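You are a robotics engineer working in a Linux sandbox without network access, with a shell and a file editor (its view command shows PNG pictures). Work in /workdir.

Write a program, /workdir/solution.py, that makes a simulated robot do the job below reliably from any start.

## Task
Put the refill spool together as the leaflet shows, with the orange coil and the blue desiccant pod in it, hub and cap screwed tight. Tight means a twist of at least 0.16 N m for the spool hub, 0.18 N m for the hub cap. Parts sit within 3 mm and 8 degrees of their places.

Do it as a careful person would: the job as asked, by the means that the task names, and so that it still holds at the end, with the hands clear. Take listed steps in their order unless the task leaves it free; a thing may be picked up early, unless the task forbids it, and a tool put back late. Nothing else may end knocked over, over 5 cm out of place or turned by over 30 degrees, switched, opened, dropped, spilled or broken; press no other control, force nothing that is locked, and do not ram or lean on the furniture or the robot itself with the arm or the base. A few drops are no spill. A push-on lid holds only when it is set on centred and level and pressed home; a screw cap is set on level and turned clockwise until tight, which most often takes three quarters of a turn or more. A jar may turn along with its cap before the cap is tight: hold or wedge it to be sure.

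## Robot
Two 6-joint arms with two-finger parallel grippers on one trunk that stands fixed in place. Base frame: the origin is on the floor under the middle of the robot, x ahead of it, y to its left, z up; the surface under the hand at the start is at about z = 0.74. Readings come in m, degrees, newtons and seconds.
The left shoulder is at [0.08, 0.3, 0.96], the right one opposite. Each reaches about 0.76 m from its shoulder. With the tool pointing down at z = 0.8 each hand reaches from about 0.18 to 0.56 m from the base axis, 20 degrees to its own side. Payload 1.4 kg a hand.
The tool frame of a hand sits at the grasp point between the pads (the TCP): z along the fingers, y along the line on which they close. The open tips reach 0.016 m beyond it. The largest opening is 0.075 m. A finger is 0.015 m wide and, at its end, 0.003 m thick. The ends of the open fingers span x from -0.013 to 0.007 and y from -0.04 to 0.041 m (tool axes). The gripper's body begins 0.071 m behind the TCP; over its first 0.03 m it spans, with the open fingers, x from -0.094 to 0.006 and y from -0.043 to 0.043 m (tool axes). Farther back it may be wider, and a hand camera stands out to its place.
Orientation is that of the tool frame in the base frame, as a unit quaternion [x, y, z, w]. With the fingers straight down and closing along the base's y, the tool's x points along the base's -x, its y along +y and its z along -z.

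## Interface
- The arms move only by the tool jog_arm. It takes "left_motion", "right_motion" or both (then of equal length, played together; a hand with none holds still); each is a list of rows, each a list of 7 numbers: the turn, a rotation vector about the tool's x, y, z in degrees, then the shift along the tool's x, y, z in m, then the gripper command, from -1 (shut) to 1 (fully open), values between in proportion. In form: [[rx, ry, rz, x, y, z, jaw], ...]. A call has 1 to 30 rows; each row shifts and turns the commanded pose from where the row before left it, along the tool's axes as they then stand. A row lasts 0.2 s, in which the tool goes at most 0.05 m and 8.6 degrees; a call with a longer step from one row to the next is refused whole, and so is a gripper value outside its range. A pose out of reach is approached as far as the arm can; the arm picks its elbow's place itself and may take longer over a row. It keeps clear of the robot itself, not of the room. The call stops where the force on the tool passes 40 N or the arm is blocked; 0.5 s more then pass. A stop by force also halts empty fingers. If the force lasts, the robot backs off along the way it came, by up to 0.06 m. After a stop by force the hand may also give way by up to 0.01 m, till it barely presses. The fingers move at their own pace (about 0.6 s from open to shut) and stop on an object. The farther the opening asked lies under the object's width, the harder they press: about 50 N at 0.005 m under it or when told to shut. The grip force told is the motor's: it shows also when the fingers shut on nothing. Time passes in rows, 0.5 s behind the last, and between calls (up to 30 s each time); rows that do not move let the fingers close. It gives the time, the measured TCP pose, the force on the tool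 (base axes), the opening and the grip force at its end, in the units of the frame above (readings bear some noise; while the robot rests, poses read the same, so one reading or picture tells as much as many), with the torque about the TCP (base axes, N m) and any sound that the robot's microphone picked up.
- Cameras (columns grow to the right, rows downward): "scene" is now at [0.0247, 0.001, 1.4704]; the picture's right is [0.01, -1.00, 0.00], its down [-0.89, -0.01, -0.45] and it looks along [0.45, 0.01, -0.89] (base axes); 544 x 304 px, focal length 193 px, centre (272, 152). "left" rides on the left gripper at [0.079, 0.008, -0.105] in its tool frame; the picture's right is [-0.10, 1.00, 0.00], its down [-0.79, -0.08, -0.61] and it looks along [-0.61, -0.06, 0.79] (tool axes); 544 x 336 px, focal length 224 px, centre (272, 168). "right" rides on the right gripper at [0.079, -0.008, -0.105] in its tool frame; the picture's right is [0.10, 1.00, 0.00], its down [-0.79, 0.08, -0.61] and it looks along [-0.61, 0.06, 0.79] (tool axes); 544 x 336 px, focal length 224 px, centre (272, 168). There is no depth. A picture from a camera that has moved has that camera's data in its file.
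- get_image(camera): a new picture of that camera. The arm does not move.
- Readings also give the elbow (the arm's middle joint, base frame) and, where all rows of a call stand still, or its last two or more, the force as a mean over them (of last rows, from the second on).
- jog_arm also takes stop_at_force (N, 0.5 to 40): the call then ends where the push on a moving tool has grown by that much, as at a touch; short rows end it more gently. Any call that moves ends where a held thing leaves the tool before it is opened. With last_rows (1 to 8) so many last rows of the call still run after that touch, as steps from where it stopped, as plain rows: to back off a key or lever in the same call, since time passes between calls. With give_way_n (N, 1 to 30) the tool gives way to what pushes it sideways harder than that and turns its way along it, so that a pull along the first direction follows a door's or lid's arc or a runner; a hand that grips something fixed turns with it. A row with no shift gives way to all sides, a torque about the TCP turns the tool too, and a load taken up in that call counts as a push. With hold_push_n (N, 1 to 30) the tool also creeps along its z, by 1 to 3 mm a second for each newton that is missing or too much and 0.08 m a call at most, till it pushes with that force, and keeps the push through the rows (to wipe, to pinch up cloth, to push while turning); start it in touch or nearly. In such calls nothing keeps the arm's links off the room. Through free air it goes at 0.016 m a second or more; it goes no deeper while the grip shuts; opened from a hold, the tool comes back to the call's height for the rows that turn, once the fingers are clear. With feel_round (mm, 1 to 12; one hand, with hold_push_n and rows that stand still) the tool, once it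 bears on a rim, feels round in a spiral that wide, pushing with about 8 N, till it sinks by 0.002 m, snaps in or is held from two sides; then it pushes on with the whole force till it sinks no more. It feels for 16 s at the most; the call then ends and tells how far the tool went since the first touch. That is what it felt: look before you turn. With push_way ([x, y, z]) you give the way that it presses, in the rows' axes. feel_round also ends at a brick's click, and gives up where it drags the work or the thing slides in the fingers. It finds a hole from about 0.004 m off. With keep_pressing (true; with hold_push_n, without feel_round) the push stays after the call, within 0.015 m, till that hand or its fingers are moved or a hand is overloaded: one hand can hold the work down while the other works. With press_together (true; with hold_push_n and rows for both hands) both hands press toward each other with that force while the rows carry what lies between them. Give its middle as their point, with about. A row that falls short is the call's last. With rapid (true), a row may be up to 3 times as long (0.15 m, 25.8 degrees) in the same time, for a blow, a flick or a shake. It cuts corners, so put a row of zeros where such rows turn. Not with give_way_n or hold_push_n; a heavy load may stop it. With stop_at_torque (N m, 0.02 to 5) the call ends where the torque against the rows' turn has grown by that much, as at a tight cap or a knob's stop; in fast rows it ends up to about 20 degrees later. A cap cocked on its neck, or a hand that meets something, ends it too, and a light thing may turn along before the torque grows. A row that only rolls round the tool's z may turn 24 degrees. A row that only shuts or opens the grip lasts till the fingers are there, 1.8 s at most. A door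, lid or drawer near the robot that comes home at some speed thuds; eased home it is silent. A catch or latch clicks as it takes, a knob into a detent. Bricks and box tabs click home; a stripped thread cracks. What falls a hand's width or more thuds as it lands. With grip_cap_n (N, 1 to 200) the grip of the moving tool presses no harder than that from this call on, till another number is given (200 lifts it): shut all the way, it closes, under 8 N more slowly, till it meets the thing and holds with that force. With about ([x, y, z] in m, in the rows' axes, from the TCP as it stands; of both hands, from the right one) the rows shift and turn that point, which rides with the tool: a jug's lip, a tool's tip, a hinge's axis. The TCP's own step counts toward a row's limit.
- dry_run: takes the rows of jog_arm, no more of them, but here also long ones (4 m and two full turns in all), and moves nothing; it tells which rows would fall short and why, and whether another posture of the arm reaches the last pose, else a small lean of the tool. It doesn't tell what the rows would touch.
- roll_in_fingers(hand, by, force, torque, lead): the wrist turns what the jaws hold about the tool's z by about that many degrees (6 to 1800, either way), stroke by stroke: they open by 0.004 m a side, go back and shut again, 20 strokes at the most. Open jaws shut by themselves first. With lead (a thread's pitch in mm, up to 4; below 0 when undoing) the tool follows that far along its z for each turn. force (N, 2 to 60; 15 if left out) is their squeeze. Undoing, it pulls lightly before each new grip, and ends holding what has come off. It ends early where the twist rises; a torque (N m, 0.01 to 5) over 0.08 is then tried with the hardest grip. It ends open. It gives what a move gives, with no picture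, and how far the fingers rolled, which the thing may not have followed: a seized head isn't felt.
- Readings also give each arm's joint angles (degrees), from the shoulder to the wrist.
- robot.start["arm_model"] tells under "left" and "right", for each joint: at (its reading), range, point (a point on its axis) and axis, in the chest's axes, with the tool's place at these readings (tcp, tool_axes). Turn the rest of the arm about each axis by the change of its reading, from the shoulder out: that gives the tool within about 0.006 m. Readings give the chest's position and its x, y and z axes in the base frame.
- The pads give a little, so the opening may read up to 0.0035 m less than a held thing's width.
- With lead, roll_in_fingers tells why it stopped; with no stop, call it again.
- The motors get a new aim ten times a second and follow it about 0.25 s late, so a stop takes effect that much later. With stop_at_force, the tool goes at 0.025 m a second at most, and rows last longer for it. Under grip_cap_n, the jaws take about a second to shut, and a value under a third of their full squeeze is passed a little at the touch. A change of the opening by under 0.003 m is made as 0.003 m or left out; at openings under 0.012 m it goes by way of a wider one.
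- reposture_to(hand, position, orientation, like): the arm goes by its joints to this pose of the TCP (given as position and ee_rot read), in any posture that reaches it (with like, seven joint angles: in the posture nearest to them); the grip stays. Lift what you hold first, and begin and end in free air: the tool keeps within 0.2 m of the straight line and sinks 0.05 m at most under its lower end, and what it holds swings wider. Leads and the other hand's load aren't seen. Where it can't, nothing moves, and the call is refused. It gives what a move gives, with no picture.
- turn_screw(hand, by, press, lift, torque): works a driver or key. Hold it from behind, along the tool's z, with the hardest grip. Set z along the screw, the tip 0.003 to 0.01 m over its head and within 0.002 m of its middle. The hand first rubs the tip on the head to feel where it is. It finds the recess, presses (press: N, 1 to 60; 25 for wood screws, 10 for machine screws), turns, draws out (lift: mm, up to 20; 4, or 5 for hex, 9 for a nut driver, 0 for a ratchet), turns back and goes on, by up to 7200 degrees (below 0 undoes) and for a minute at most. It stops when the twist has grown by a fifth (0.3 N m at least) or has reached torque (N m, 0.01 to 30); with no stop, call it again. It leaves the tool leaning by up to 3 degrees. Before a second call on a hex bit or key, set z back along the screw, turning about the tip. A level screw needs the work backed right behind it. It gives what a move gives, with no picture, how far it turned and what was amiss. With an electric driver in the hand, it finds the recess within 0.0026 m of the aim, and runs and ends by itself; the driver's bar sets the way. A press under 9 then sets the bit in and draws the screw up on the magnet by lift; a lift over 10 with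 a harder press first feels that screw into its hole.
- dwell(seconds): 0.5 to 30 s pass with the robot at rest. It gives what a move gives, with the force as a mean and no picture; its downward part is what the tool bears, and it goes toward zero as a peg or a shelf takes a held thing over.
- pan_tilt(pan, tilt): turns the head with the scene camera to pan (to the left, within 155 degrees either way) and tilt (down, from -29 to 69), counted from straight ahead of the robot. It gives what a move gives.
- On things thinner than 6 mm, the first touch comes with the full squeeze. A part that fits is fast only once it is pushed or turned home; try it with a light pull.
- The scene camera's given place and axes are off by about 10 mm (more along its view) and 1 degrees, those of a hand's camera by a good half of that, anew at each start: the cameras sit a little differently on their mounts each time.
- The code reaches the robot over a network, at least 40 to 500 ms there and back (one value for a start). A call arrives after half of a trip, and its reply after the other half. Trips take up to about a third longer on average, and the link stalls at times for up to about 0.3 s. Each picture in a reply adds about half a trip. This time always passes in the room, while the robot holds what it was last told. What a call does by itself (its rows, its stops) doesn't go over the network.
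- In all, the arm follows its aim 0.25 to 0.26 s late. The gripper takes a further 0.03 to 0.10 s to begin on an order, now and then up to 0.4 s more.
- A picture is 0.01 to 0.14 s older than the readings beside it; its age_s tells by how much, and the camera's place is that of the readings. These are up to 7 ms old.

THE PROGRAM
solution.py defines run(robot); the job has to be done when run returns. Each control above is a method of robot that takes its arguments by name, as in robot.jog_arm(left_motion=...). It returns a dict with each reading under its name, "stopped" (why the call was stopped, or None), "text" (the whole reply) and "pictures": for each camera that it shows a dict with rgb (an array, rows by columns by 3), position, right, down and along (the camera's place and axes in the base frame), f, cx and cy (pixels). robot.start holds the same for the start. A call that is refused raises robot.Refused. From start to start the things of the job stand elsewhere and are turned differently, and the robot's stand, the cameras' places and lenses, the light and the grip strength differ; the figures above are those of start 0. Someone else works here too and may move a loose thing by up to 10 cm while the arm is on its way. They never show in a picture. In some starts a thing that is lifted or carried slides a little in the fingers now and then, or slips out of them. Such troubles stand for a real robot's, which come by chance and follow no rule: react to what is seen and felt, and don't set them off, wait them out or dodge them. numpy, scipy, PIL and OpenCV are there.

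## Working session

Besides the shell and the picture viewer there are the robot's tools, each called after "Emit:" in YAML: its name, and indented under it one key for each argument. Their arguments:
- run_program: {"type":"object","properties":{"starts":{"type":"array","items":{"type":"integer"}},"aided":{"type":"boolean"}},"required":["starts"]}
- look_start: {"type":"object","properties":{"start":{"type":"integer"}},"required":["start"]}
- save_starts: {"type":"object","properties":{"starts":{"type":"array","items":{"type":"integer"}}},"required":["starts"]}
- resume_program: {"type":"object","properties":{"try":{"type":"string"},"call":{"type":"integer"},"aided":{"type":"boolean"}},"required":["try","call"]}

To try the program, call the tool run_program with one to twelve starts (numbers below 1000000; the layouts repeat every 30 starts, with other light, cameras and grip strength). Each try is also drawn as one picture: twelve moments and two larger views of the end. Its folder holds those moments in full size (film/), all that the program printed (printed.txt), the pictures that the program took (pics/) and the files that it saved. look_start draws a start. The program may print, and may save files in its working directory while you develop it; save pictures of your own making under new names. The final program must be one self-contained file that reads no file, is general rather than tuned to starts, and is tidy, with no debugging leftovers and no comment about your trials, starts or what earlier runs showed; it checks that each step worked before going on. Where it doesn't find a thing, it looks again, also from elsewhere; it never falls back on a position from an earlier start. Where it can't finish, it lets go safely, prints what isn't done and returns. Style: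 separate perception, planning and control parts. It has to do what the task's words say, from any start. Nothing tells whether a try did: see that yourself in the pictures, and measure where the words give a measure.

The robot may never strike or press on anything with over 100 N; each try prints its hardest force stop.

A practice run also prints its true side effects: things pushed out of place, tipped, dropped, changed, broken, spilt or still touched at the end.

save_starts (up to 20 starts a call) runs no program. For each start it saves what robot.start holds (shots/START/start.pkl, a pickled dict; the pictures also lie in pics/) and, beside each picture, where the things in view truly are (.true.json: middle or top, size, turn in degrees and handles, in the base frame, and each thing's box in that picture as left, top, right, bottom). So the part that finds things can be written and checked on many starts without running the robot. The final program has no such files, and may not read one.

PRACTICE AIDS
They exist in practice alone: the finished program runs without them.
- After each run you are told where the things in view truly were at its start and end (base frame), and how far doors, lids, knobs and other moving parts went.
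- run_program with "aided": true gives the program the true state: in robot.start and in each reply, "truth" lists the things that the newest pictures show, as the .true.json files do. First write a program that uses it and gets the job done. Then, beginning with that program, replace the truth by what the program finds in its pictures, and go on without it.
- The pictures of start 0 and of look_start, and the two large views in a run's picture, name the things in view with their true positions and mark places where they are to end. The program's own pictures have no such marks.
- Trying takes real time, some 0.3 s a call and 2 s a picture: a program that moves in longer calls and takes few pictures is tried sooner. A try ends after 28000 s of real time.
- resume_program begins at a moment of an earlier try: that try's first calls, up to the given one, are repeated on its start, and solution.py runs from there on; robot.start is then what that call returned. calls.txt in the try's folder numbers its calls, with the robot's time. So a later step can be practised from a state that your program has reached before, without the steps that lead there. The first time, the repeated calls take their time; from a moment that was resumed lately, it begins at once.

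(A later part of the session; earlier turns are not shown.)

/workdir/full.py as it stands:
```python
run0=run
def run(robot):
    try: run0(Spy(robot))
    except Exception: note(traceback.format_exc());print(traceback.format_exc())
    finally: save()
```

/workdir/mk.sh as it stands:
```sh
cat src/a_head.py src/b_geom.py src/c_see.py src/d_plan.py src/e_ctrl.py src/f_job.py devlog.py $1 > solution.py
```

```bash
cd /workdir && sed -n 1,330p src/f_job.py
```

```text
# ======================================================================================
# The job
# ======================================================================================

WIDE = ("base", "coil", "flange")
SCREWED = ("hub", "cap")
WEIGHTS = {"base": 0.4, "coil": 2.0, "hub": 0.3, "pod": 0.2, "flange": 0.4, "cap": 0.1}
SEATS = {"base": 0.0, "coil": 0.0037, "hub": 0.008, "pod": 0.017, "flange": 0.038, "cap": 0.050}

# How a part gets past a rim of the stack: that rim's height, the radius of the part's own edge,
# whether this edge goes into the rim (1) or round it (-1), and how low the hand takes the part.
Fit = namedtuple("Fit", "rim radius sense rest")
FITS = {"hub": Fit(0.038, 0.0203, 1, 0.012), "pod": Fit(0.062, 0.014, 1, 0.025),
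        "flange": Fit(0.062, 0.0208, -1, 0.038), "cap": Fit(0.062, 0.0205, -1, 0.054)}
HOOK_TILT = 15 * DEG
LIGHT_PRESS, FIRM_PRESS = 13.0, 27.0
USUAL_TWIST = 0.08


def spun_like(pose, hold, like):
    """The tool pose for a hold on a part at this pose, spun about its axis to be most like another."""
    local = inverse(pose) @ like @ hold
    spin = np.arctan2(local[1, 0] - local[0, 1], local[0, 0] + local[1, 1])
    return pose @ frame(about(2, spin)) @ inverse(hold)


class Workshop:
    """The robot at its table: it gets about, and keeps track of where the parts are."""

    def __init__(self, robot):
        self.link = Link(robot)
        self.arms = {side: Arm(self.link, side) for side in SIDES}
        self.poses, self.chart, self.head_error = {}, None, np.zeros(3)
        self.stack, self.unsure = [], {"hub"}
        self.rise = 0.0  # how much higher than it is the stack last seemed to a hand

    @property
    def planner(self):
        return Planner({side: arm.model for side, arm in self.arms.items()}, self.chart, self.poses)

    # ---- getting about

    def go(self, arm, goal):
        self.park(side for side in SIDES if side != arm.side)
        self.travel(arm, goal)

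    def travel(self, arm, goal):
        self.link.resync(arm.side)
        held = (arm.held, arm.hold) if arm.held else None
        way = self.planner.way(arm.side, arm.pose(), goal, arm.gap(), held)
        arm.follow(way[:-1] + [blend(way[-2], goal, 0.6), goal])

    def park(self, sides=SIDES):
        for side in sides:
            arm = self.arms[side]
            if apart(arm.pose(), parked(side))[0] > 0.05:
                if self.chart:
                    self.travel(arm, parked(side))
                else:
                    arm.slide(parked(side), 0.03)

    def view_from(self, point, distance, slant=25 * DEG, across=np.zeros(3)):
        """Take an empty hand to where its camera shows a point well."""
        side, tool = self.planner.close_view(point, distance, slant, across)
        self.arms[side].opening = Arm.FULL_GAP
        self.go(self.arms[side], tool)
        return self.arms[side]

    # ---- the first look round

    def head_view(self, picture):
        return View(picture, shifted(given_pose(picture), self.head_error))

    def prepare(self):
        """Map the table and calibrate the arms and their cameras on the wide parts."""
        self.park()
        places = {}
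        for pan, tilt in ((0, 56), (0, 50), (10, 60), (-10, 60)):
            self.link.call("pan_tilt", pan=pan, tilt=tilt)
            picture = self.link.picture("scene")
            places.update(survey(self.head_view(picture), SHAPES, (Chart.X < 0.85) & (abs(Chart.Y) < 0.58)))
            if len(places) == len(SHAPES):
                break
        if sum(name in places for name in WIDE) < 2:
            raise Trouble("the parts are not on the table")
        self.poses.update({name: standing(place) for name, place in places.items()})
        self.chart = Chart(self.head_view(picture), self.poses)
        spots = self.calibrate_arms()
        error = np.median([spots[name] - places[name] for name in spots], axis=0)
        self.head_error[:2] += error
        self.poses.update({name: standing(spots.get(name, place + error)) for name, place in places.items()})
        self.chart = Chart(self.head_view(picture), self.poses)

    def calibrate_arms(self):
        names = [name for name in WIDE if name in self.poses]
        pictures = []
        for side, arm in self.arms.items():
            own = []
            for tool in self.planner.calibration_views(side, names):
                self.go(arm, tool)
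                own.append(arm.snapshot())
            arm.mount = fit_mount([picture for picture, _ in own], arm.gap(), arm.given_mount)
            pictures += [(arm, *shot) for shot in own]
        places = {name: self.poses[name][:2, 3] for name in names}
        for rough in (True, False):
            shots = []
            for (arm, picture, q), name in product(pictures, names):
                view = arm.view_of(picture, q)
                others = {**self.poses, **{other: standing(place) for other, place in places.items()}}
                if rough:
                    sighting = search(view, name, Chart.around(places[name], 0.085), {}, 0.025, 4 * DEG)
                else:
                    spread = spread_on_table(others[name], 0.003, 0.003, DEG)
                    sighting = trace(view, name, others[name], spread, others, (5, 3, 2, 2))
                if is_clear(sighting, count=60):
                    shots.append((arm.side, q, arm.mount, sighting))
            models, places, misses = calibrate(self.planner.models, shots, places)
            note("calibrated", [sum(s[0] == side for s in shots) for side in SIDES], np.percentile(misses, [50, 90, 100]).round(1))
            for side, model in models.items():
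                self.arms[side].model = model
        return places

    def take_stock(self, lost=None):
        """Follow up with the head camera on loose parts that have been moved a little, or on a lost one."""
        self.park()
        view, field = self.head_view(self.link.picture("scene")), self.chart.field
        if self.stack:
            field = field & ~Chart.around(self.poses["base"][:2, 3], 0.05)
        loose = [name for name in SHAPES if name not in self.stack]
        for name, place in survey(view, loose, field).items():
            was = middle_of(name, self.poses[name])[:2] if name in self.poses else None
            if was is None or ((name == lost or np.linalg.norm(place - was) < 0.14)
                               and all(np.linalg.norm(spot - was) > 0.03 for spot, _ in blobs(view, name, field))):
                note("stock", name, place, tr(name))
                self.poses[name] = standing(place)
                self.unsure |= {name} & set(ROLLERS)

    # ---- loose parts

    def surroundings(self, arm, view):
        """The poses of all parts at the moment of a view, the one in the hand included."""
        held = {arm.held: view.pose @ inverse(arm.mount) @ arm.hold} if arm.held else {}
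        return {**self.poses, **held}

    def sight(self, arm, view, name):
        """See a part about where it is thought to be."""
        guess = self.poses[name]
        loose = (0.004, 3 * DEG) if name not in self.stack and is_propped(name, guess) else (0.0015, 0.3 * DEG)
        sighting = trace(view, name, guess, spread_on_table(guess, 0.004, *loose), self.surroundings(arm, view))
        note("sight", name, sighting, guess)
        return sighting if is_clear(sighting, 0.62) else None

    def spot(self, arm, name):
        """Look for a loose part from where the hand is, and note its pose if it shows."""
        view = arm.look()
        sighting = name in self.poses and name not in self.unsure and self.sight(arm, view, name)
        if not sighting:
            field = self.chart.field
            if self.stack and SHAPES[name].colour == BLACK:
                field = field & ~Chart.around(self.poses["base"][:2, 3], 0.03 * (len(self.stack) == 1))
            sighting = search_all(view, name, field, self.surroundings(arm, view))
            note("sight", name, sighting, self.poses.get(name, np.eye(4)))
            if not is_clear(sighting):
                return None
            if name == "hub" or (name == "pod" and tilt_of(sighting.pose) > 45 * DEG):
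                self.unsure.add(name)
        self.poses[name] = sighting.pose
        return view

    def find(self, name):
        """Find a loose part: where it was, where the head camera sees it, or anywhere on the table."""
        def shows_at(point, distance):
            """A part that shows far from the point looked at counts only if it shows from near, too."""
            with suppress(OutOfReach):
                for _ in range(2):
                    if not self.spot(self.view_from(point, distance), name):
                        break
                    point, aimed = middle_of(name, self.poses[name]), point
                    if np.linalg.norm(point - aimed) < 0.12:
                        return True
            return False

        if name in self.poses and shows_at(middle_of(name, self.poses[name]), 0.2):
            return
        self.take_stock(name)
        points = [middle_of(other, self.poses[other]) for other in (name, "base") if other in self.poses]
        points += [np.array([x, y, TABLE]) for y in (0, 0.2, 0.4, -0.2, -0.4) for x in (0.35, 0.55)]
        if not any(shows_at(point, 0.16) for point in points):
            raise Trouble(f"the {name} is not to be found")

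    def locate(self, arm, name):
        """Look at a loose part anew and tell whether it still lies about as it did."""
        was = self.poses[name]
        if not self.spot(arm, name):
            self.find(name)
            return False
        shift = np.linalg.norm(middle_of(name, self.poses[name]) - middle_of(name, was))
        return shift < 0.008 and was[:3, 2] @ self.poses[name][:3, 2] > np.cos(12 * DEG) and name not in self.unsure

    def examine(self, name):
        """Make out how the hub or the pod lies and which of its ends is which."""
        self.find(name)
        for distance in (0.09, 0.075, 0.11):
            pose = self.poses[name]
            if name == "pod" and tilt_of(pose) < 45 * DEG:
                return self.unsure.discard(name)
            slant = 65 * DEG if abs(pose[2, 2]) > 0.7 else 15 * DEG
            view = self.spot(self.view_from(middle_of(name, pose), distance, slant, pose[:3, 2] * [1, 1, 0]), name)
            ways = [self.poses[name], reversed_part(name, self.poses[name])]
            marks = [view and top_mark(view, name, way) for way in ways]
            note("marks", marks)
            if all(marks) and max(marks) > (2.5 if name == "hub" else 1) * min(marks):
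                self.poses[name] = ways[np.argmax(marks)]
                return self.unsure.discard(name)
        raise Trouble(f"the ends of the {name} can't be told apart")

    def check_hold(self, arm):
        """Measure how the part sits in the fingers; it may have slid."""
        view = arm.look()
        if not arm.is_holding():
            raise Trouble(f"the {arm.held} has slipped from the fingers")
        others = self.surroundings(arm, view)
        near, far = (trace(view, arm.held, others[arm.held], scale * np.array([0.002, 0.0007, 0.001, DEG, 2 * DEG]),
                           others, reaches) for scale, reaches in ((1, NEAR), (4, FAR)))
        sighting = far if is_clear(far, max(0.7, 0.1 + near.support if near else 0)) else near
        note("hold", arm.held, sighting, others[arm.held], "FAR" * (sighting is far))
        if is_clear(sighting, 0.6):
            arm.hold = arm.mount @ inverse(view.pose) @ sighting.pose
        return view

    # ---- the stack

    def seat(self, name):
        """Where a part belongs: on the axis of those that are fixed or fit closely."""
        fitting = ("base", "coil", "hub", "flange") if "hub" in self.stack else ("base",)
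        parts = [other for other in self.stack if other in fitting and other in self.poses]
        return standing(np.mean([self.poses[other][:2, 3] for other in parts], axis=0), TABLE + SEATS[name])

    def stack_top(self):
        return max(SEATS[name] + SHAPES[name].height for name in self.stack)

    def see_stack(self, arm, view, doubted=None):
        """Note where the stack stands if it is about where it was; tells if it is.

        A doubted part may hide some of the others, but does not count as a sign of the stack.
        """
        sightings = [self.sight(arm, view, name) for name in self.stack if name not in (arm.held, doubted, "pod")]
        shifts = {s.name: (s.pose - self.poses[s.name])[:3, 3] for s in sightings if s}
        if not set(shifts) & set(WIDE):
            return False
        self.rise = next((shifts[name][2] - 0.001 for name in ("flange", "coil") if name in shifts), 0.0)
        for name in set(self.stack) - {arm.held}:
            shift = shifts.get(name, np.mean(list(shifts.values()), axis=0))
            self.poses[name] = shifted(self.poses[name], shift * [1, 1, 0])
        return True

    def move_stack(self, place):
        self.poses.update({name: standing(place, TABLE + SEATS[name]) for name in self.stack if name in self.poses})

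    def seek_stack(self, arm, view, doubted=None):
        """Note where the stack stands, even if it has been moved; tells if it shows."""
        if self.see_stack(arm, view, doubted):
            return True
        was, field = dict(self.poses), self.chart.field & Chart.around(self.poses["base"][:2, 3], 0.14)
        if "flange" in self.poses and "flange" not in self.stack:
            field &= ~Chart.around(self.poses["flange"][:2, 3], 0.04)
        for top in [name for name in reversed(self.stack) if name in WIDE][:1 + (doubted in WIDE)]:
            for place, _ in blobs(view, top, field, TABLE + SEATS[top]):
                self.move_stack(place)
                sighting = trace(view, top, self.poses[top], spread_on_table(self.poses[top]),
                                 self.surroundings(arm, view), FAR)
                note("sight", top, sighting, was[top], "SOUGHT")
                if is_clear(sighting, 0.5):
                    self.move_stack(sighting.pose[:2, 3])
                    if self.see_stack(arm, view, doubted):
                        return True
        self.poses.update(was)
        return False

    def sits_well(self, view, name):
        """Whether a part shows in its seat; a screwed one may be anywhere on its thread."""
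        seat, others = self.seat(name), {other: self.poses[other] for other in self.stack if other != name}
        if name == "pod":
            note("overlap", overlap(view, name, seat, others))
            return overlap(view, name, seat, others) > 0.5
        sighting = trace(view, name, seat, (0.002, 0.002, 0.003, 2 * DEG, 2 * DEG), others)
        note("sight", name, sighting, seat, "SEAT")
        if not is_clear(sighting, 0.6, 20):
            return False
        top = (sighting.pose - seat)[:3] @ (0, 0, SHAPES[name].height, 1)
        aside, above = (0.005, 0.008) if name in SCREWED else (0.002 if name == "coil" else 0.003, 0.0035)
        return np.hypot(*top[:2]) < aside and -0.004 < top[2] < above and tilt_of(sighting.pose) < 5 * DEG

    def inspect(self, name):
        """Whether the stack's top part sits well, as an empty hand sees it from the side."""
        for distance, slant in ((0.12, 40 * DEG), (0.18, 55 * DEG), (0.24, 25 * DEG)):
            arm = self.view_from(self.poses["base"][:3, 3] + 0.03 * UP, distance, slant)
            view = arm.look()
            if self.seek_stack(arm, view, name) and self.sits_well(view, name):
                return True
        return False


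class Handling(Workshop):
    """Taking parts and putting them down."""

    def grip(self, arm, name, hold, like):
        """Lower the open fingers round a part and close them on it."""
        tool = spun_like(self.poses[name], hold, like)
        arm.slide(tool, 0.005)
        error = arm.settle(tool, within=0.001, tries=4)
        arm.shut(GRIPS[name].force)
        note("grip", name, error * 1000, arm.gap(), self.link.readings[arm.side + "_finger_force"])
        if not arm.spans(name):
            raise Trouble(f"the fingers did not close on the {name}")
        arm.held, arm.hold = name, inverse(arm.pose()) @ spun_like(self.poses.pop(name), hold, arm.pose()) @ hold

    def pick(self, name, plan):
        """Take a loose part, unless it turns out to lie otherwise than planned for."""
        arm, grip = self.arms[plan.side], GRIPS[name]
        arm.opening = arm.FULL_GAP
        self.go(arm, backed_off(plan.pick))
        if not self.locate(arm, name):
            return False
        above = grip.depth + 0.012 if self.poses[name][2, 2] > 0.7 else 0.04
        arm.opening = grip.opening
        arm.slide(raised(spun_like(self.poses[name], plan.hold, plan.pick), above), learn=True)
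        if not self.locate(arm, name):
            return False
        self.grip(arm, name, plan.hold, plan.pick)
```

```bash
cd /workdir && sed -n 330,640p src/f_job.py; cat devlog.py
```

```text
        self.grip(arm, name, plan.hold, plan.pick)
        arm.weight = WEIGHTS[name]
        arm.slide(raised(arm.pose(), 0.03))
        self.check_hold(arm)
        return True

    def release(self, arm, rise=0.05):
        name, arm.weight = arm.held, 0.0
        arm.bear_down(*(8, 0) * (name in SCREWED and name in self.stack), 0)
        self.poses[name], arm.held = arm.part_pose(), None
        arm.set_opening(GRIPS[name].opening)
        if rise:
            arm.slide(raised(arm.pose(), rise))

    def set_down(self, arm, target, like, clear=0.003, within=0.002):
        """Lower the held part onto what is right below it, and let go."""
        name, tool = arm.held, spun_like(target, arm.hold, like)
        for _ in range(3):
            arm.slide(raised(tool, clear + 0.001), 0.005)
            error = arm.settle(raised(tool, clear), arm.hold[:3, 3], within, int(0.005 / within))
            arm.slide(raised(tool, -0.002), 0.003)
            note("down", name, error * 1000, (arm.part_pose() - target)[:3, 3] * 1000)
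            if np.linalg.norm((arm.part_pose() - target)[:2, 3]) < 4 * within:
                break
        self.release(arm)
        self.poses[name] = target

    def put_on_table(self, arm, target, like):
        self.go(arm, raised(spun_like(target, arm.hold, like), 0.03))
        self.check_hold(arm)
        self.set_down(arm, target, like)

    def fetch(self, name, targets, penalties=0, sides=SIDES, leans=TOP_LEANS):
        """Take a part so that it can be set at one of the targets; if need be, shift it first."""
        for _ in range(12):
            if name not in self.poses:
                self.find(name)
            if name in self.unsure:
                self.examine(name)
            pose = self.poses[name]
            direct = tilt_of(pose) < 45 * DEG and self.planner.transfer(name, pose, targets, penalties, sides, self.stack, leans)
            plan = direct or self.planner.approach(name, targets[np.argmin(penalties)], sides, self.stack, leans)
            if not plan:
                raise Trouble(f"no hand can take the {name}")
            arm = self.arms[plan.side]
            note("plan", name, plan.side, bool(direct), plan.cost, (arm.model.backward(plan.pick) / DEG).round(), (arm.model.backward(plan.place) / DEG).round())
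            if self.pick(name, plan):
                if direct:
                    return arm, plan
                self.put_on_table(arm, plan.target, plan.place)
        raise Trouble(f"the {name} could not be taken")

    def free_hands(self):
        """Put down what the hands hold and lift them clear."""
        self.link.call("dwell", seconds=1)
        for arm in self.arms.values():
            name = arm.held
            if name in self.stack:
                self.release(arm)
            elif arm.is_holding():
                arm.slide(raised(arm.pose(), 0.05))
                self.put_on_table(arm, *self.planner.resting_place(arm.side, name, arm.hold, arm.pose()[:2, 3]))
            elif name or arm.pose()[2, 3] < TABLE + 0.12:
                if name:
                    self.poses[name], arm.held, arm.weight = standing(arm.part_pose()[:2, 3]), None, 0.0
                    self.unsure |= {name} & set(ROLLERS)
                elif arm.opening == 0:
                    arm.set_opening(min(arm.gap() + 0.02, arm.FULL_GAP))
                arm.slide(raised(arm.pose(), 0.05))


class Assembly(Handling):
    """The steps of the leaflet."""

    def __init__(self, robot):
        super().__init__(robot)
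        self.done, self.idle_twists = [], {side: [USUAL_TWIST] * 3 for side in SIDES}

    # ---- putting parts together

    def lay_base(self):
        """Leave the base where it lies if the arms can work there, else move it."""
        if "base" not in self.poses:
            self.find("base")
        targets, costs = self.planner.building_spots()
        note("spots", costs[0], costs.min(), targets[costs.argmin()][:2, 3])
        if np.isinf(costs.min()):
            raise Trouble("there is no room to put the spool together")
        if costs[0] > costs.min() + 1 or is_propped("base", self.poses["base"]):
            arm, plan = self.fetch("base", targets[np.isfinite(costs)], 2 * costs[np.isfinite(costs)])
            self.put_on_table(arm, plan.target, plan.place)
            self.locate(arm, "base")
        self.stack.append("base")

    def hover(self, arm, like, height):
        """Bring the held part over the stack, and measure both from there."""
        for _ in range(3):
            place = self.poses["base"][:2, 3]
            above = spun_like(standing(place, TABLE + height), arm.hold, like)
            if arm.held == "flange":
                self.go(arm, self.planner.beside(arm.side, above))
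            else:
                self.go(arm, above)
            if not self.seek_stack(arm, self.check_hold(arm)):
                break
            if np.linalg.norm(self.poses["base"][:2, 3] - place) < 0.008:
                if arm.held == "flange":
                    self.go(arm, above)
                    self.check_hold(arm)
                return
        raise Trouble("the spool is not where it was")

    def lay_coil(self):
        arm, plan = self.fetch("coil", self.seat("coil")[None])
        self.hover(arm, plan.place, 0.04)
        self.set_down(arm, self.seat("coil"), plan.place, 0.0075, 0.0007)
        return arm

    def hook(self, arm, pose, side):
        """Dip the low edge of the tilted part past a rim, draw it against the rim and set the part upright."""
        fit = FITS[arm.held]
        across = side * unit((pose @ inverse(arm.hold))[:3, 1] * [1, 1, 0])
        edge, dip = pose[:3, 3] + fit.radius * across, 0.6 * fit.radius * np.sin(HOOK_TILT)

        def tool(tilt, drawn, depth):
            place = edge + fit.sense * drawn * across - depth * UP
            return frame(turn(np.cross(UP, across) * tilt * HOOK_TILT), place) @ shifted(pose, -edge) @ inverse(arm.hold)

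        point = carry(inverse(tool(0, 0, 0)), edge[None])[0]
        arm.slide(tool(1, -0.006, -0.007), 0.004)
        e1 = arm.settle(tool(1, -0.006, -0.002), point, 0.001)
        arm.slide(tool(1, -0.006, dip), 0.002)
        e2 = arm.settle(tool(1, -0.006, dip), point, 0.0015, 2)
        arm.slide(tool(1, 0.005, dip), 0.0015)
        arm.follow([tool(1 - share, 0.005 - 0.002 * share, dip + 0.005 * share) for share in np.linspace(0, 1, 20)])
        arm.slide(tool(0, 0, 0.012), 0.002)
        note("hook", arm.held, side, e1 * 1000, e2 * 1000, "depth", (pose - arm.part_pose())[:3, 3] * 1000)
        return pose[2, 3] - arm.part_pose()[2, 3] > 0.004

    def insert(self, name):
        """Fetch a part and lower it into the stack or onto it; the hand keeps hold of it."""
        reach = {"sides": self.screwing_sides(), "leans": SCREW_LEANS} if name in SCREWED else {}
        arm, plan = self.fetch(name, self.seat(name)[None], **reach)
        fit, height = FITS[name], self.stack_top() + 0.018
        for side, ahead in ((1, 0), (-1, 0), (1, 0.0015), (-1, -0.0015)):
            self.hover(arm, plan.place, height)
            middle = (self.poses["coil"] if name == "hub" else self.seat(name))[:2, 3]
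            rim = standing(middle + ahead * plan.place[:2, 0], TABLE + fit.rim + self.rise)
            if self.hook(arm, spun_like(rim, arm.hold, plan.place) @ arm.hold, side):
                rest = raised(self.seat(name), fit.rest - 0.003 - SEATS[name] + self.rise)
                arm.slide(spun_like(rest, arm.hold, plan.place), 0.003)
                note("in", name, (arm.part_pose()[2, 3] - TABLE) * 1000)
                arm.weight = 0.0
                return arm
            arm.slide(raised(arm.pose(), TABLE + height - arm.part_pose()[2, 3]), 0.004)
        raise Trouble(f"the {name} does not go in")

    # ---- screwing

    def screwing_sides(self):
        strains = {side: self.planner.screwing_strain(side, self.poses["base"][:2, 3]) for side in SIDES}
        return [side for side in sorted(SIDES, key=strains.get) if strains[side] <= max(4, min(strains.values()))]

    def take_anew(self, arm, name):
        """Grip a screwed part with the hand swung back as far as it goes; tells the turn now possible."""
        hold, swinging = hold_for(name, SCREW_LEANS[1]), arm.held is not None
        if swinging:
            self.release(arm, 0)
            self.link.resync(arm.side)
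            self.move_stack(self.poses[name][:2, 3])
        self.poses[name] = raised(self.seat(name), 0.002 + self.rise)
        first, angle = self.planner.stroke(arm.side, name, self.poses[name], hold, self.stack)
        if swinging:
            back = arm.model.backward(first)[5] - arm.joints()[5]
            now = spun_like(self.poses[name], hold, arm.pose()) @ hold
            arm.follow(now @ frame(about(2, np.linspace(0, back, 25)[1:])) @ inverse(hold))
        else:
            arm.opening = GRIPS[name].opening
            self.go(arm, raised(first, 0.035))
        place = self.poses["base"][:2, 3]
        if not self.seek_stack(arm, arm.look()) or np.linalg.norm(self.poses["base"][:2, 3] - place) > 0.012:
            raise Trouble("the spool is not where it was")
        self.poses[name] = raised(self.seat(name), 0.002 + self.rise)
        self.grip(arm, name, hold, first)
        return angle

    def screw(self, name):
        """Turn a part clockwise until the twist shows that it is tight."""
        arm = next((arm for arm in self.arms.values() if arm.held == name), None)
        if arm:
            first, angle = self.planner.stroke(arm.side, name, self.seat(name), arm.hold, self.stack)
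            angle += arm.joints()[5] - arm.model.backward(first)[5]
        else:
            arm = self.arms[self.screwing_sides()[0]]
            angle = self.take_anew(arm, name)
        idle, snug = self.idle_twists[arm.side], False
        for _ in range(10):
            if not snug:
                snug, angle = self.run_down(arm, angle, idle)
            if snug and angle > 45 * DEG:
                if self.tighten(arm, angle, np.median(idle)):
                    return arm
                snug = False
            angle = self.take_anew(arm, name)
        raise Trouble(f"the {name} does not get tight")

    def run_down(self, arm, angle, idle):
        """Turn under a light push until the thread resists; tells if it did and the turn left."""
        arm.bear_down(7, LIGHT_PRESS, LIGHT_PRESS)
        path = arm.orbit(arm.part_pose()[:3, 3], -np.arange(5 * DEG, angle + 0.01, 5 * DEG))
        for done in range(0, len(path), 5):
            arm.follow(path[done:done + 5], LIGHT_PRESS)
            twist = arm.twist(LIGHT_PRESS)
            note("run", round(arm.joints()[5] / DEG), twist, (arm.part_pose()[2, 3] - TABLE) * 1000, tr(arm.held, "base"))
            if twist < 2.5 * USUAL_TWIST:
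                idle.append(twist)
            if twist > np.median(idle) + 0.09:
                return True, angle - (done + 5) * 5 * DEG
        return False, 0.0

    def tighten(self, arm, angle, idle):
        """Push so hard that the table holds the base, and turn on in small steps."""
        arm.bear_down(*np.array([0.5, 0.7, 0.9, 1, 1]) * FIRM_PRESS)
        twists = []
        for pose in arm.orbit(arm.part_pose()[:3, 3], -np.arange(4 * DEG, min(angle, 70 * DEG), 4 * DEG)):
            arm.follow([pose], FIRM_PRESS)
            twists.append(arm.twist(FIRM_PRESS) - idle)
            note("tight", twists[-1], tr(arm.held, "base"))
            if twists[-1] > 0.4 or sum(twist > 0.24 for twist in twists) >= 3:
                return True
        return False

    # ---- the steps and their checks

    def add(self, name):
        """Do the leaflet's step for a part, and check it."""
        if name == "base":
            return self.lay_base()
        arm = None
        if name not in self.stack:
            self.take_stock()
            arm = self.lay_coil() if name == "coil" else self.insert(name)
            self.stack.append(name)
        if name in SCREWED:
            arm = self.screw(name)
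        if arm and arm.held:
            self.release(arm)
        self.poses[name] = self.seat(name)
        view = arm and arm.look()
        if not (view and self.see_stack(arm, view, name) and self.sits_well(view, name)) and not self.inspect(name):
            raise Trouble(f"the {name} does not sit in its place")

    def recover(self, name):
        """After a mishap, empty the hands and find out where the part has got to."""
        self.withdraw()
        self.stack = list(self.done)
        last = self.poses.pop(name, None)
        if self.stack and (last is None or np.linalg.norm((last - self.poses["base"])[:2, 3]) < 0.05):
            self.poses[name] = self.seat(name)
            self.stack.append(name)
            if self.inspect(name):
                return self.unsure.discard(name)
            del self.stack[-1], self.poses[name]
        if last is not None:
            self.poses[name] = last
        self.find(name)

    def build(self):
        """Go through the steps in their order; each gets several tries."""
        persist(self.prepare, self.free_hands, 3)
        for name in SEATS:
            persist(lambda: self.add(name), lambda: self.recover(name), 7)
            self.done.append(name)
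            dump(self, name); note("DONE", name, tr(*SHAPES))

    def withdraw(self):
        """Let go of everything and take the hands clear."""
        self.free_hands()
        self.park()


def persist(step, remedy, tries):
    """Do a step; if it goes wrong, apply the remedy and try again."""
    for tried in range(1, tries + 1):
        try:
            if tried > 1:
                remedy()
            return step()
        except Trouble as trouble:
            note("TROUBLE", trouble)
            if tried == tries:
                raise


def run(robot):
    assembly = Assembly(robot)
    try:
        assembly.build()
        print("The spool is put together, with hub and cap screwed tight.")
    except Trouble as trouble:
        print(f"Not fitted: {', '.join(name for name in SEATS if name not in assembly.done)}; {trouble}.")
    try:
        persist(assembly.withdraw, lambda: None, 3)
    except Trouble as trouble:
        print(f"The hands are not clear: {trouble}.")
import pickle, traceback
np.set_printoptions(precision=2, suppress=True, linewidth=200)
LOG=[];TRUTH={};OUT=open('out.txt','w');SPY=[]
SHORT={'spool base':'base','filament coil':'coil','desiccant pod':'pod','top flange':'flange','spool hub':'hub','hub cap':'cap'}
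class Spy:
    def __init__(s,robot):
        s.r=robot;s.start=robot.start;s.Refused=robot.Refused;s.n=0;s.t=0;s.note('start',{},robot.start);SPY.append(s)
    def note(s,name,kw,rep):
        for t in rep.get('truth') or []: TRUTH[SHORT.get(t['name'],t['name'])]=t
        s.t=rep.get('time',s.t)
        LOG.append((name,kw,rep if name in('start','get_image') else {k:v for k,v in rep.items() if k!='pictures'}))
        if rep.get('stopped'): note('STOPPED',name,rep['stopped'][:70],'gaps',rep['left_finger_gap'],rep['right_finger_gap'],'at',rep['left_position' if 'left_motion' in kw else 'right_position'])
        for k in rep:
            if 'sound' in k or 'hear' in k: note('SOUND',k,rep[k])
        return rep
    def __getattr__(s,name):
        def f(**kw):
            s.n+=1
            return s.note(name,kw,getattr(s.r,name)(**kw))
        return f
def save(): pickle.dump(LOG,open('log.pkl','wb'))
def note(*a):
    a=list(a)
    if a[0] in('sight','hold'):
        g,guess=a[2],a[3];a=a[:2]+a[4:]
        if g is None: a.append('none')
        else:
            d=offset_between(guess,g.pose) if a[0]=='hold' else np.r_[(g.pose-guess)[:3,3],offset_between(guess,g.pose)[3:]]
            a+=['s%.2f n%d'%(g.support,g.count),(d*[1e3,1e3,1e3,57.3,57.3]).round(1),'at',(middle_of(g.name,g.pose)*1000).round(1)]
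            if g.name in TRUTH: a+=['err',((middle_of(g.name,g.pose)-TRUTH[g.name]['centre'])*1000).round(),'tilt',TRUTH[g.name]['tilt']]
            draw(g,a[0])
    print('%d %.0fs'%(SPY[-1].n,SPY[-1].t),*[round(float(x),4) if isinstance(x,float) else x for x in a],file=OUT,flush=True)
def draw(g,tag):
    v=g.view;im=cv2.resize(np.clip(v.rgb[...,::-1]*170,0,255).astype(np.uint8),None,fx=2,fy=2,interpolation=cv2.INTER_CUBIC)
    for p in silhouette(v,g.name,g.pose,{})[1]: cv2.circle(im,tuple(((p+.5)*2).astype(int)),1,(0,255,0),-1)
    cv2.imwrite('v%03d_%s_%s.jpg'%(SPY[-1].n,tag,g.name),im)
def dump(w,name):
    d=dict(aims=w.link.aims,poses=w.poses,chart=w.chart,head_error=w.head_error,arms={s:{k:v for k,v in a.__dict__.items() if k!='link'} for s,a in w.arms.items()})
    def plain(x):
        if isinstance(x,dict): return {k:plain(v) for k,v in x.items()}
        if isinstance(x,(Chart,Kinematics,ArmModel)): return ('OBJ',type(x).__name__,plain(x.__dict__))
        return x
    d.update({k:v for k,v in w.__dict__.items() if k not in d and k!='link'})
    pickle.dump(plain(d),open(name+'.pkl','wb'));note('DUMP',name)

def restore(robot,path):
    d=pickle.load(open(path,'rb'))
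    def back(x):
        if isinstance(x,dict): return {k:back(v) for k,v in x.items()}
        if isinstance(x,tuple) and len(x)==3 and isinstance(x[0],str) and x[0]=='OBJ':
            o=object.__new__(globals()[x[1]]);o.__dict__.update(back(x[2]));return o
        return x
    d=back(d);d.setdefault('done',list(d['stack']));w=object.__new__(Assembly);w.link=Link(Spy(robot));arms=d.pop('arms');w.__dict__.update(d);w.arms={}
    w.link.aims=w.__dict__.pop('aims',None) or {s:a.pop('aim') for s,a in arms.items()}
    for s,a in arms.items():
        w.arms[s]=object.__new__(Arm);w.arms[s].__dict__.update(a);w.arms[s].link=w.link
    return w
def tr(*names): return ' '.join('%s %s y%s t%s'%(n,(np.array(TRUTH[n]['centre'])*1000).round(1),TRUTH[n].get('yaw'),TRUTH[n].get('tilt')) for n in names if n in TRUTH)
def wrench(arm):
    q=arm.joints();a=arm.aim();p=arm.kinematics.forward(q)[:3,3]
    J=np.array([arm.kinematics.joint_torques(q,p,e[:3],e[3:]) for e in np.eye(6)]).T
    return np.linalg.solve(J,(a-q)*arm.STIFFNESS)
```

```bash
cd /workdir && sh mk.sh full.py && python3 -c "import ast;ast.parse(open('solution.py').read())" && cat summ.py
```

```text
import sys,glob,re,os
import numpy as np
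runs=sorted(glob.glob('runs/*'));n=int(sys.argv[1]);
for d in runs[-n:] if len(sys.argv)<3 else [r for r in runs if n<=int(r[5:8])<=int(sys.argv[2])]:
    if not os.path.exists(d+'/out.txt'): print(d,'no log');continue
    L=open(d+'/out.txt').read().split('\n');o=[];tight=[];strokes=0
    for l in L:
        w=l.split()
        if len(w)<3: continue
        k=w[2]
        if k=='plan': o.append(w[3][:2]+w[4][0].upper()+('' if w[5]=='True' else '~'))
        elif k=='hook': dz=float(re.findall(r'-?\d+\.?\d*',l.split('depth')[1])[-1]);o.append('h%.0f'%dz)
        elif k=='tight': tight.append(float(w[3]))
        elif k=='TROUBLE': o.append('<%s:%s>'%(w[0],'SLIP' if 'left the tool' in l else ' '.join(w[3:])[:60]))
        elif k=='stock': o.append('moved:'+w[3])
        elif k=='SOUND': o.append('(%s)'%' '.join(w[4:])[:30])
        elif k=='DONE':
            o.append(('t%d/%.2f '%(len(tight),tight[-1]) if tight else '')+'['+w[3].upper()+'@'+w[0]+']');tight=[]
        elif 'Traceback' in l: o.append('CRASH '+L[-3])
    print(d[5:],L[-2].split()[1] if len(L)>1 and len(L[-2].split())>1 else '',' '.join(o))
```

Emit:
run_program:
  starts: [17,19,20,28,6,21,22,23]
  aided: true

```text
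start 17: the program ran to its end; ended at 957 s after 506 calls; force stops 0; side effects: none; picture: runs/039_start17/film.png
truly, at the start (base frame, m): spool base middle [0.569, -0.11, 0.748], turned 22.0 degrees; filament coil middle [0.576, 0.188, 0.757], turned -156.0 degrees; desiccant pod middle [0.411, -0.205, 0.765], turned 102.0 degrees; top flange middle [0.621, -0.303, 0.746], turned -102.0 degrees; spool hub middle [0.4, -0.092, 0.76], turned 98.0 degrees; hub cap middle [0.468, -0.452, 0.75], turned -166.0 degrees
truly, at the end (base frame, m): spool base middle [0.43, 0.042, 0.748], turned 33.0 degrees; filament coil middle [0.43, 0.042, 0.761], turned 174.0 degrees; desiccant pod middle [0.43, 0.042, 0.782], turned 103.0 degrees; top flange middle [0.43, 0.042, 0.784], turned -56.0 degrees; spool hub middle [0.43, 0.042, 0.775], turned 60.0 degrees; hub cap middle [0.43, 0.042, 0.8], turned -122.0 degrees
The spool is put together, with hub and cap screwed tight.

start 19: the program ran to its end; ended at 1626 s after 854 calls; force stops 0; side effects: none; picture: runs/039_start19/film.png
truly, at the start (base frame, m): spool base middle [0.508, -0.076, 0.748], turned 3.0 degrees; filament coil middle [0.472, 0.25, 0.757], turned 30.0 degrees; desiccant pod middle [0.344, -0.15, 0.765], turned -90.0 degrees; top flange middle [0.468, -0.261, 0.746], turned -110.0 degrees; spool hub middle [0.285, 0.094, 0.76], turned -14.0 degrees; hub cap middle [0.375, 0.055, 0.75], turned -51.0 degrees
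truly, at the end (base frame, m): spool base middle [0.454, -0.033, 0.748], turned 7.0 degrees; filament coil middle [0.454, -0.033, 0.761], turned -17.0 degrees; top flange middle [0.454, -0.033, 0.784], turned -82.0 degrees; hub cap middle [0.454, -0.033, 0.8], turned -65.0 degrees
The spool is put together, with hub and cap screwed tight.

start 20: the program ran to its end; ended at 882 s after 494 calls; force stops 0; side effects: none; picture: runs/039_start20/film.png
truly, at the start (base frame, m): spool base middle [0.458, 0.056, 0.748], turned -75.0 degrees; filament coil middle [0.349, 0.24, 0.757], turned 79.0 degrees; desiccant pod middle [0.296, -0.036, 0.765], turned -17.0 degrees; top flange middle [0.467, -0.158, 0.746], turned -142.0 degrees; spool hub middle [0.421, 0.356, 0.76], turned -61.0 degrees; hub cap middle [0.271, -0.177, 0.75], turned 80.0 degrees
truly, at the end (base frame, m): spool base middle [0.375, 0.064, 0.748], turned -92.0 degrees; top flange middle [0.375, 0.064, 0.784], turned -107.0 degrees; hub cap middle [0.375, 0.064, 0.8], turned 110.0 degrees
The spool is put together, with hub and cap screwed tight.

start 28: the program ran to its end; ended at 1031 s after 541 calls; force stops 0; side effects: none; picture: runs/039_start28/film.png
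truly, at the start (base frame, m): spool base middle [0.644, -0.174, 0.748], turned -168.0 degrees; filament coil middle [0.587, 0.09, 0.757], turned -93.0 degrees; desiccant pod middle [0.508, -0.18, 0.765], turned 35.0 degrees; top flange middle [0.576, -0.392, 0.746], turned -127.0 degrees; spool hub middle [0.531, 0.233, 0.76], turned -135.0 degrees; hub cap middle [0.452, -0.1, 0.75], turned -29.0 degrees
truly, at the end (base frame, m): spool base middle [0.488, 0.005, 0.748], turned -164.0 degrees; filament coil middle [0.488, 0.005, 0.761], turned -116.0 degrees; desiccant pod middle [0.487, 0.004, 0.782], turned 50.0 degrees; top flange middle [0.488, 0.005, 0.784], turned -80.0 degrees; spool hub middle [0.488, 0.005, 0.775], turned 55.0 degrees; hub cap middle [0.488, 0.005, 0.8], turned -48.0 degrees
The spool is put together, with hub and cap screwed tight.

start 6: the program ran to its end; ended at 1093 s after 514 calls; force stops 0; side effects: none; picture: runs/039_start6/film.png
truly, at the start (base frame, m): spool base middle [0.368, 0.041, 0.748], turned -78.0 degrees; filament coil middle [0.5, 0.227, 0.757], turned 124.0 degrees; desiccant pod middle [0.561, -0.015, 0.765], turned 24.0 degrees; top flange middle [0.495, -0.186, 0.746], turned 118.0 degrees; spool hub middle [0.329, 0.187, 0.76], turned -38.0 degrees; hub cap middle [0.516, -0.378, 0.75], turned -15.0 degrees
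truly, at the end (base frame, m): spool base middle [0.369, 0.038, 0.748], turned -87.0 degrees; filament coil middle [0.368, 0.037, 0.761], turned 84.0 degrees; desiccant pod middle [0.368, 0.038, 0.782], turned 10.0 degrees; top flange middle [0.368, 0.037, 0.784], turned 144.0 degrees; spool hub middle [0.369, 0.038, 0.775], turned -37.0 degrees; hub cap middle [0.369, 0.038, 0.8], turned 15.0 degrees
The spool is put together, with hub and cap screwed tight.

start 21: the program ran to its end; ended at 861 s after 489 calls; force stops 0; side effects: none; picture: runs/039_start21/film.png
truly, at the start (base frame, m): spool base middle [0.479, -0.113, 0.748], turned 172.0 degrees; filament coil middle [0.444, 0.058, 0.757], turned 11.0 degrees; desiccant pod middle [0.467, -0.297, 0.765], turned 54.0 degrees; top flange middle [0.537, -0.47, 0.746], turned -162.0 degrees; spool hub middle [0.47, 0.185, 0.76], turned 59.0 degrees; hub cap middle [0.367, -0.316, 0.75], turned -6.0 degrees
truly, at the end (base frame, m): spool base middle [0.482, -0.119, 0.748], turned 168.0 degrees; filament coil middle [0.482, -0.119, 0.761], turned -14.0 degrees; top flange middle [0.482, -0.119, 0.784], turned -125.0 degrees; spool hub middle [0.482, -0.119, 0.775], turned -153.0 degrees; hub cap middle [0.482, -0.119, 0.8], turned -5.0 degrees
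The spool is put together, with hub and cap screwed tight.

start 22: the program ran to its end; ended at 978 s after 553 calls; force stops 0; side effects: none; picture: runs/039_start22/film.png
truly, at the start (base frame, m): spool base middle [0.524, 0.007, 0.748], turned 153.0 degrees; filament coil middle [0.372, 0.207, 0.757], turned -34.0 degrees; desiccant pod middle [0.391, -0.107, 0.765], turned -146.0 degrees; top flange middle [0.537, -0.216, 0.746], turned 79.0 degrees; spool hub middle [0.511, 0.203, 0.76], turned -153.0 degrees; hub cap middle [0.33, 0.012, 0.75], turned 115.0 degrees
truly, at the end (base frame, m): spool base middle [0.457, -0.007, 0.748], turned 140.0 degrees; filament coil middle [0.457, -0.008, 0.761], turned -72.0 degrees; desiccant pod middle [0.458, -0.006, 0.782], turned -146.0 degrees; top flange middle [0.457, -0.007, 0.784], turned 101.0 degrees; spool hub middle [0.457, -0.007, 0.775], turned 49.0 degrees; hub cap middle [0.457, -0.007, 0.8], turned 79.0 degrees
The spool is put together, with hub and cap screwed tight.

start 23: the program ran to its end; ended at 994 s after 536 calls; force stops 0; side effects: none; picture: runs/039_start23/film.png
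truly, at the start (base frame, m): spool base middle [0.533, 0.164, 0.748], turned 90.0 degrees; filament coil middle [0.358, 0.226, 0.757], turned 143.0 degrees; desiccant pod middle [0.29, -0.14, 0.765], turned -145.0 degrees; top flange middle [0.532, -0.22, 0.746], turned -17.0 degrees; spool hub middle [0.405, 0.035, 0.76], turned -103.0 degrees; hub cap middle [0.367, -0.075, 0.75], turned 19.0 degrees
truly, at the end (base frame, m): spool base middle [0.545, 0.156, 0.748], turned 83.0 degrees; filament coil middle [0.546, 0.156, 0.761], turned 138.0 degrees; top flange middle [0.546, 0.156, 0.784], turned 40.0 degrees; hub cap middle [0.545, 0.156, 0.8], turned 27.0 degrees
The spool is put together, with hub and cap screwed tight.
```

```bash
cd /workdir && python3 summ.py 8 && ls runs | tail -12
```

```text
039_start17 948s baR [BASE@82] coL [COIL@107] huL~ huL~ huL h13 t5/0.41 [HUB@296] poR poR h13 [POD@327] flR h10 [FLANGE@368] caR h7 t4/0.45 [CAP@503]
039_start19 1617s baR [BASE@84] coL [COIL@108] huL~ huL~ huL~ huL~ huL~ huL~ huL~ huL~ huL~ huL~ huL~ huL~ <188:the hub could not be taken> huL~ huL~ huL~ huL~ huL~ huL~ huL~ huL~ huL~ huL~ huL~ huL~ <270:the hub could not be taken> huL~ huL~ huL~ huL~ huL~ huL~ huL~ huL~ huL~ huL~ huL~ huL~ <352:the hub could not be taken> huL~ huL~ huL~ huL~ huL~ huL~ huL~ huL~ huL~ huL~ huL~ huL~ <434:the hub could not be taken> huL~ huL~ huL~ huL~ huL~ huL h10 t4/0.47 [HUB@645] poR h11 [POD@680] flR h11 [FLANGE@711] caL h6 t4/0.34 [CAP@851]
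039_start20 874s baL [BASE@84] coL [COIL@107] huL~ huL~ huL h12 t2/0.50 [HUB@282] poR poL h11 [POD@319] flR flR h11 [FLANGE@360] caL h7 t5/0.39 [CAP@491]
039_start21 853s [BASE@60] coR [COIL@84] huL~ huL~ huR huR h11 t6/0.42 [HUB@283] poR poR h10 [POD@316] flR h12 [FLANGE@352] caR h7 t3/0.37 [CAP@486]
039_start22 967s baL [BASE@85] coL <124:the coil does not sit in its place> coR [COIL@166] huL~ huL h11 t4/0.53 [HUB@337] poR h10 [POD@371] flR h12 [FLANGE@409] caR h7 t2/0.41 [CAP@549]
039_start23 986s [BASE@62] coL [COIL@89] huR~ huL h13 t5/0.48 [HUB@271] poL poL h1 h10 [POD@321] flR~ flL h12 [FLANGE@384] caL h7 t3/0.39 [CAP@533]
039_start28 1022s baR [BASE@81] coL [COIL@108] huL~ huL h2 h10 t6/0.47 [HUB@302] poR h11 [POD@333] flR h12 [FLANGE@372] caR h7 t6/0.37 [CAP@538]
039_start6 1083s [BASE@62] coL [COIL@92] huL~ huR~ huR h12 t1/0.48 [HUB@280] poL h13 [POD@315] flR <328:SLIP> flR h11 [FLANGE@374] caR h7 t3/0.39 [CAP@511]
036_start25
036_start28
037_start17
038_start19
039_start17
039_start19
039_start20
039_start21
039_start22
039_start23
039_start28
039_start6
```

```bash
cd /workdir && awk '$1>=108 && $1<=135' runs/039_start19/out.txt | cut -c1-200; echo ......; awk '$1>=430 && $1<=480' runs/039_start19/out.txt | cut -c1-200 | head -70
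```

```text
108 204s sight base s0.98 n64 [ 1.  -0.3 -0.5 -0.1  0. ] at [463.8 -36.9 749.5] err [1. 1. 2.] tilt 0
108 204s sight coil SEAT s0.96 n124 [0.1 0.2 1.9 0.  0. ] at [463.9 -36.6 762.6] err [-0.  1.  2.] tilt 0
108 204s DUMP coil
108 204s DONE coil base [463. -38. 748.] y13.0 t0 coil [464. -38. 761.] y-11.0 t0 hub [285.  94. 760.] y-14.0 t90 pod [ 344. -150.  765.] y-90.0 t0 flange [ 468. -261.  746.] y-110.0 t0 cap [375.  55.
114 217s sight hub s0.91 n108 [-22.1   9.5  19.5  14.5  55.4] at [283.   93.  759.5] err [-2. -1. -1.] tilt 90
117 222s sight hub s0.75 n50 [  45.8 -105.8   -0.4   57.    -0. ] at [312.   19.4 759. ] err [-2. -1. -1.] tilt 90
117 222s marks [np.float32(0.027811363), np.float32(0.00084205094)]
117 222s plan hub left False 3.7389 [-35.  32.  34. -84. -43. -71.] [  4.  54.   6. -34. -35.  45.]
120 228s sight hub s0.46 n65 [ 1.3 -3.8  0.4  3.   0.2] at [312.   16.  759.5] err [-2. -4. -1.] tilt 90
120 228s sight hub none
123 235s sight hub s0.87 n102 [ 1.9 -4.2 -5.2 -1.1 -0.4] at [314.3  15.  753.7] err [ 0. -5. -6.] tilt 90
123 235s plan hub left False 5.3714 [-38.  33.  31. -81. -39. -70.] [  7.  57.   2. -36. -42.  51.]
126 240s sight hub s0.61 n87 [-0.1  1.   5.4  1.1  0.2] at [313.7  16.2 759.1] err [-0. -4. -1.] tilt 90
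126 240s sight hub s0.57 n70 [-178.3 -376.6   12.   -56.9   -0.2] at [ 152.4 -393.4  765.7] err [-162. -413.    6.] tilt 90
129 246s sight hub s0.85 n100 [ 0.6 -0.9 -1.7 -0.1 -0.3] at [315.   14.  751.9] err [ 1. -6. -8.] tilt 90
129 246s plan hub left False 5.2343 [-37.  34.  31. -82. -39. -71.] [  7.  57.   2. -36. -42.  51.]
132 252s sight hub s0.61 n86 [-0.9  2.   7.   1.3  0.3] at [313.5  16.3 759. ] err [-0. -4. -1.] tilt 90
132 252s sight hub s0.60 n73 [-181.8 -381.6   12.6  -56.8   -0.2] at [ 149.6 -399.2  764.7] err [-164. -419.    5.] tilt 90
135 259s sight hub s0.92 n109 [ 0.4 -0.4 -0.9  0.6 -0.2] at [315.1  13.7 750.9] err [ 1. -6. -9.] tilt 90
135 259s plan hub left False 5.2902 [-37.  34.  31. -83. -39. -70.] [  7.  57.   2. -36. -42.  51.]
......
431 877s sight hub s0.49 n72 [-2.5 -3.   4.9  3.3 -2.6] at [310.9  11.9 756.1] err [-3. -8. -4.] tilt 90
431 877s sight hub s0.58 n81 [-2.8 -3.1  4.2  1.5  4.3] at [311.5  11.7 758.7] err [-3. -8. -1.] tilt 90
434 884s sight hub s0.87 n104 [-0.4 -0.2  0.1 -0.5 -0.1] at [314.7  14.2 752.6] err [ 1. -6. -7.] tilt 90
434 884s TROUBLE the hub could not be taken
440 898s sight hub s0.91 n108 [-0.5 -0.   0.1 -0.1 -0. ] at [314.2  14.2 752.7] err [ 0. -6. -7.] tilt 90
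443 904s plan hub left False 6.0007 [-36.  34.  31. -82. -42. -73.] [  7.  57.   2. -36. -42.  51.]
447 915s sight hub s0.34 n47 [ 1.8  8.1  8.2  0.3 -1.8] at [315.9  22.2 760. ] err [2. 2. 0.] tilt 90
447 915s sight hub none
450 921s sight hub s0.91 n108 [ 0.4  0.9  1.3  0.6 -0.4] at [314.4  15.2 753.8] err [ 0. -5. -6.] tilt 90
450 921s plan hub left False 5.9757 [-36.  34.  31. -83. -42. -72.] [  7.  57.   2. -36. -42.  51.]
453 927s sight hub s0.51 n75 [-2.9 -5.8  2.5  3.5 -2.5] at [309.9   9.9 755.2] err [ -4. -10.  -5.] tilt 90
453 927s sight hub s0.53 n75 [-2.5 -4.8  2.   2.8  4.4] at [310.7  10.9 757.9] err [-3. -9. -2.] tilt 90
456 934s sight hub s0.94 n112 [-0.3 -0.5  0.4  0.2 -0.3] at [314.1  14.7 754. ] err [ 0. -5. -6.] tilt 90
456 934s plan hub left False 6.1585 [-36.  34.  32. -83. -42. -72.] [  7.  57.   2. -36. -42.  51.]
459 940s sight hub s0.52 n75 [-2.3 -4.8  2.2  3.2 -1.1] at [310.3  10.4 755.8] err [ -4. -10.  -4.] tilt 90
459 940s sight hub s0.55 n77 [-2.2 -4.3  1.7  2.5  4.8] at [310.8  10.9 758. ] err [-3. -9. -2.] tilt 90
462 946s sight hub s0.90 n107 [-0.1 -0.1 -0.9 -0.5 -0. ] at [314.2  14.5 753.1] err [ 0. -5. -7.] tilt 90
462 946s plan hub left False 7.2723 [-49.  36.  19. -66. -13. -64.] [-21.  42.   7. -63.  -1. -11.]
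465 951s sight hub s0.80 n86 [-1.2 -0.2  1.6  2.8 -0. ] at [311.8  14.8 754.7] err [-2. -5. -5.] tilt 90
467 954s sight hub s0.83 n131 [-0.3  1.5  2.3 -1.2  3.1] at [312.   16.2 758.4] err [-2. -4. -2.] tilt 90
473 964s grip hub [ 0.33 -0.49  1.  ] 0.0395 59.0
475 966s hold hub  s0.83 n85 [ 0.1 -0.4  1.3  0.   0.1] at [312.9  17.1 787.7] err [-1. -4. -1.] tilt 90
478 972s hold hub  s0.86 n87 [-0.  -0.1 -0.1 -0.1  0. ] at [459.6 158.5 790.5] err [ 3.  0. -2.] tilt 90
480 977s down hub [ 0.64  0.57 -0.33] [ 1.4  -0.81 -0.23]
```

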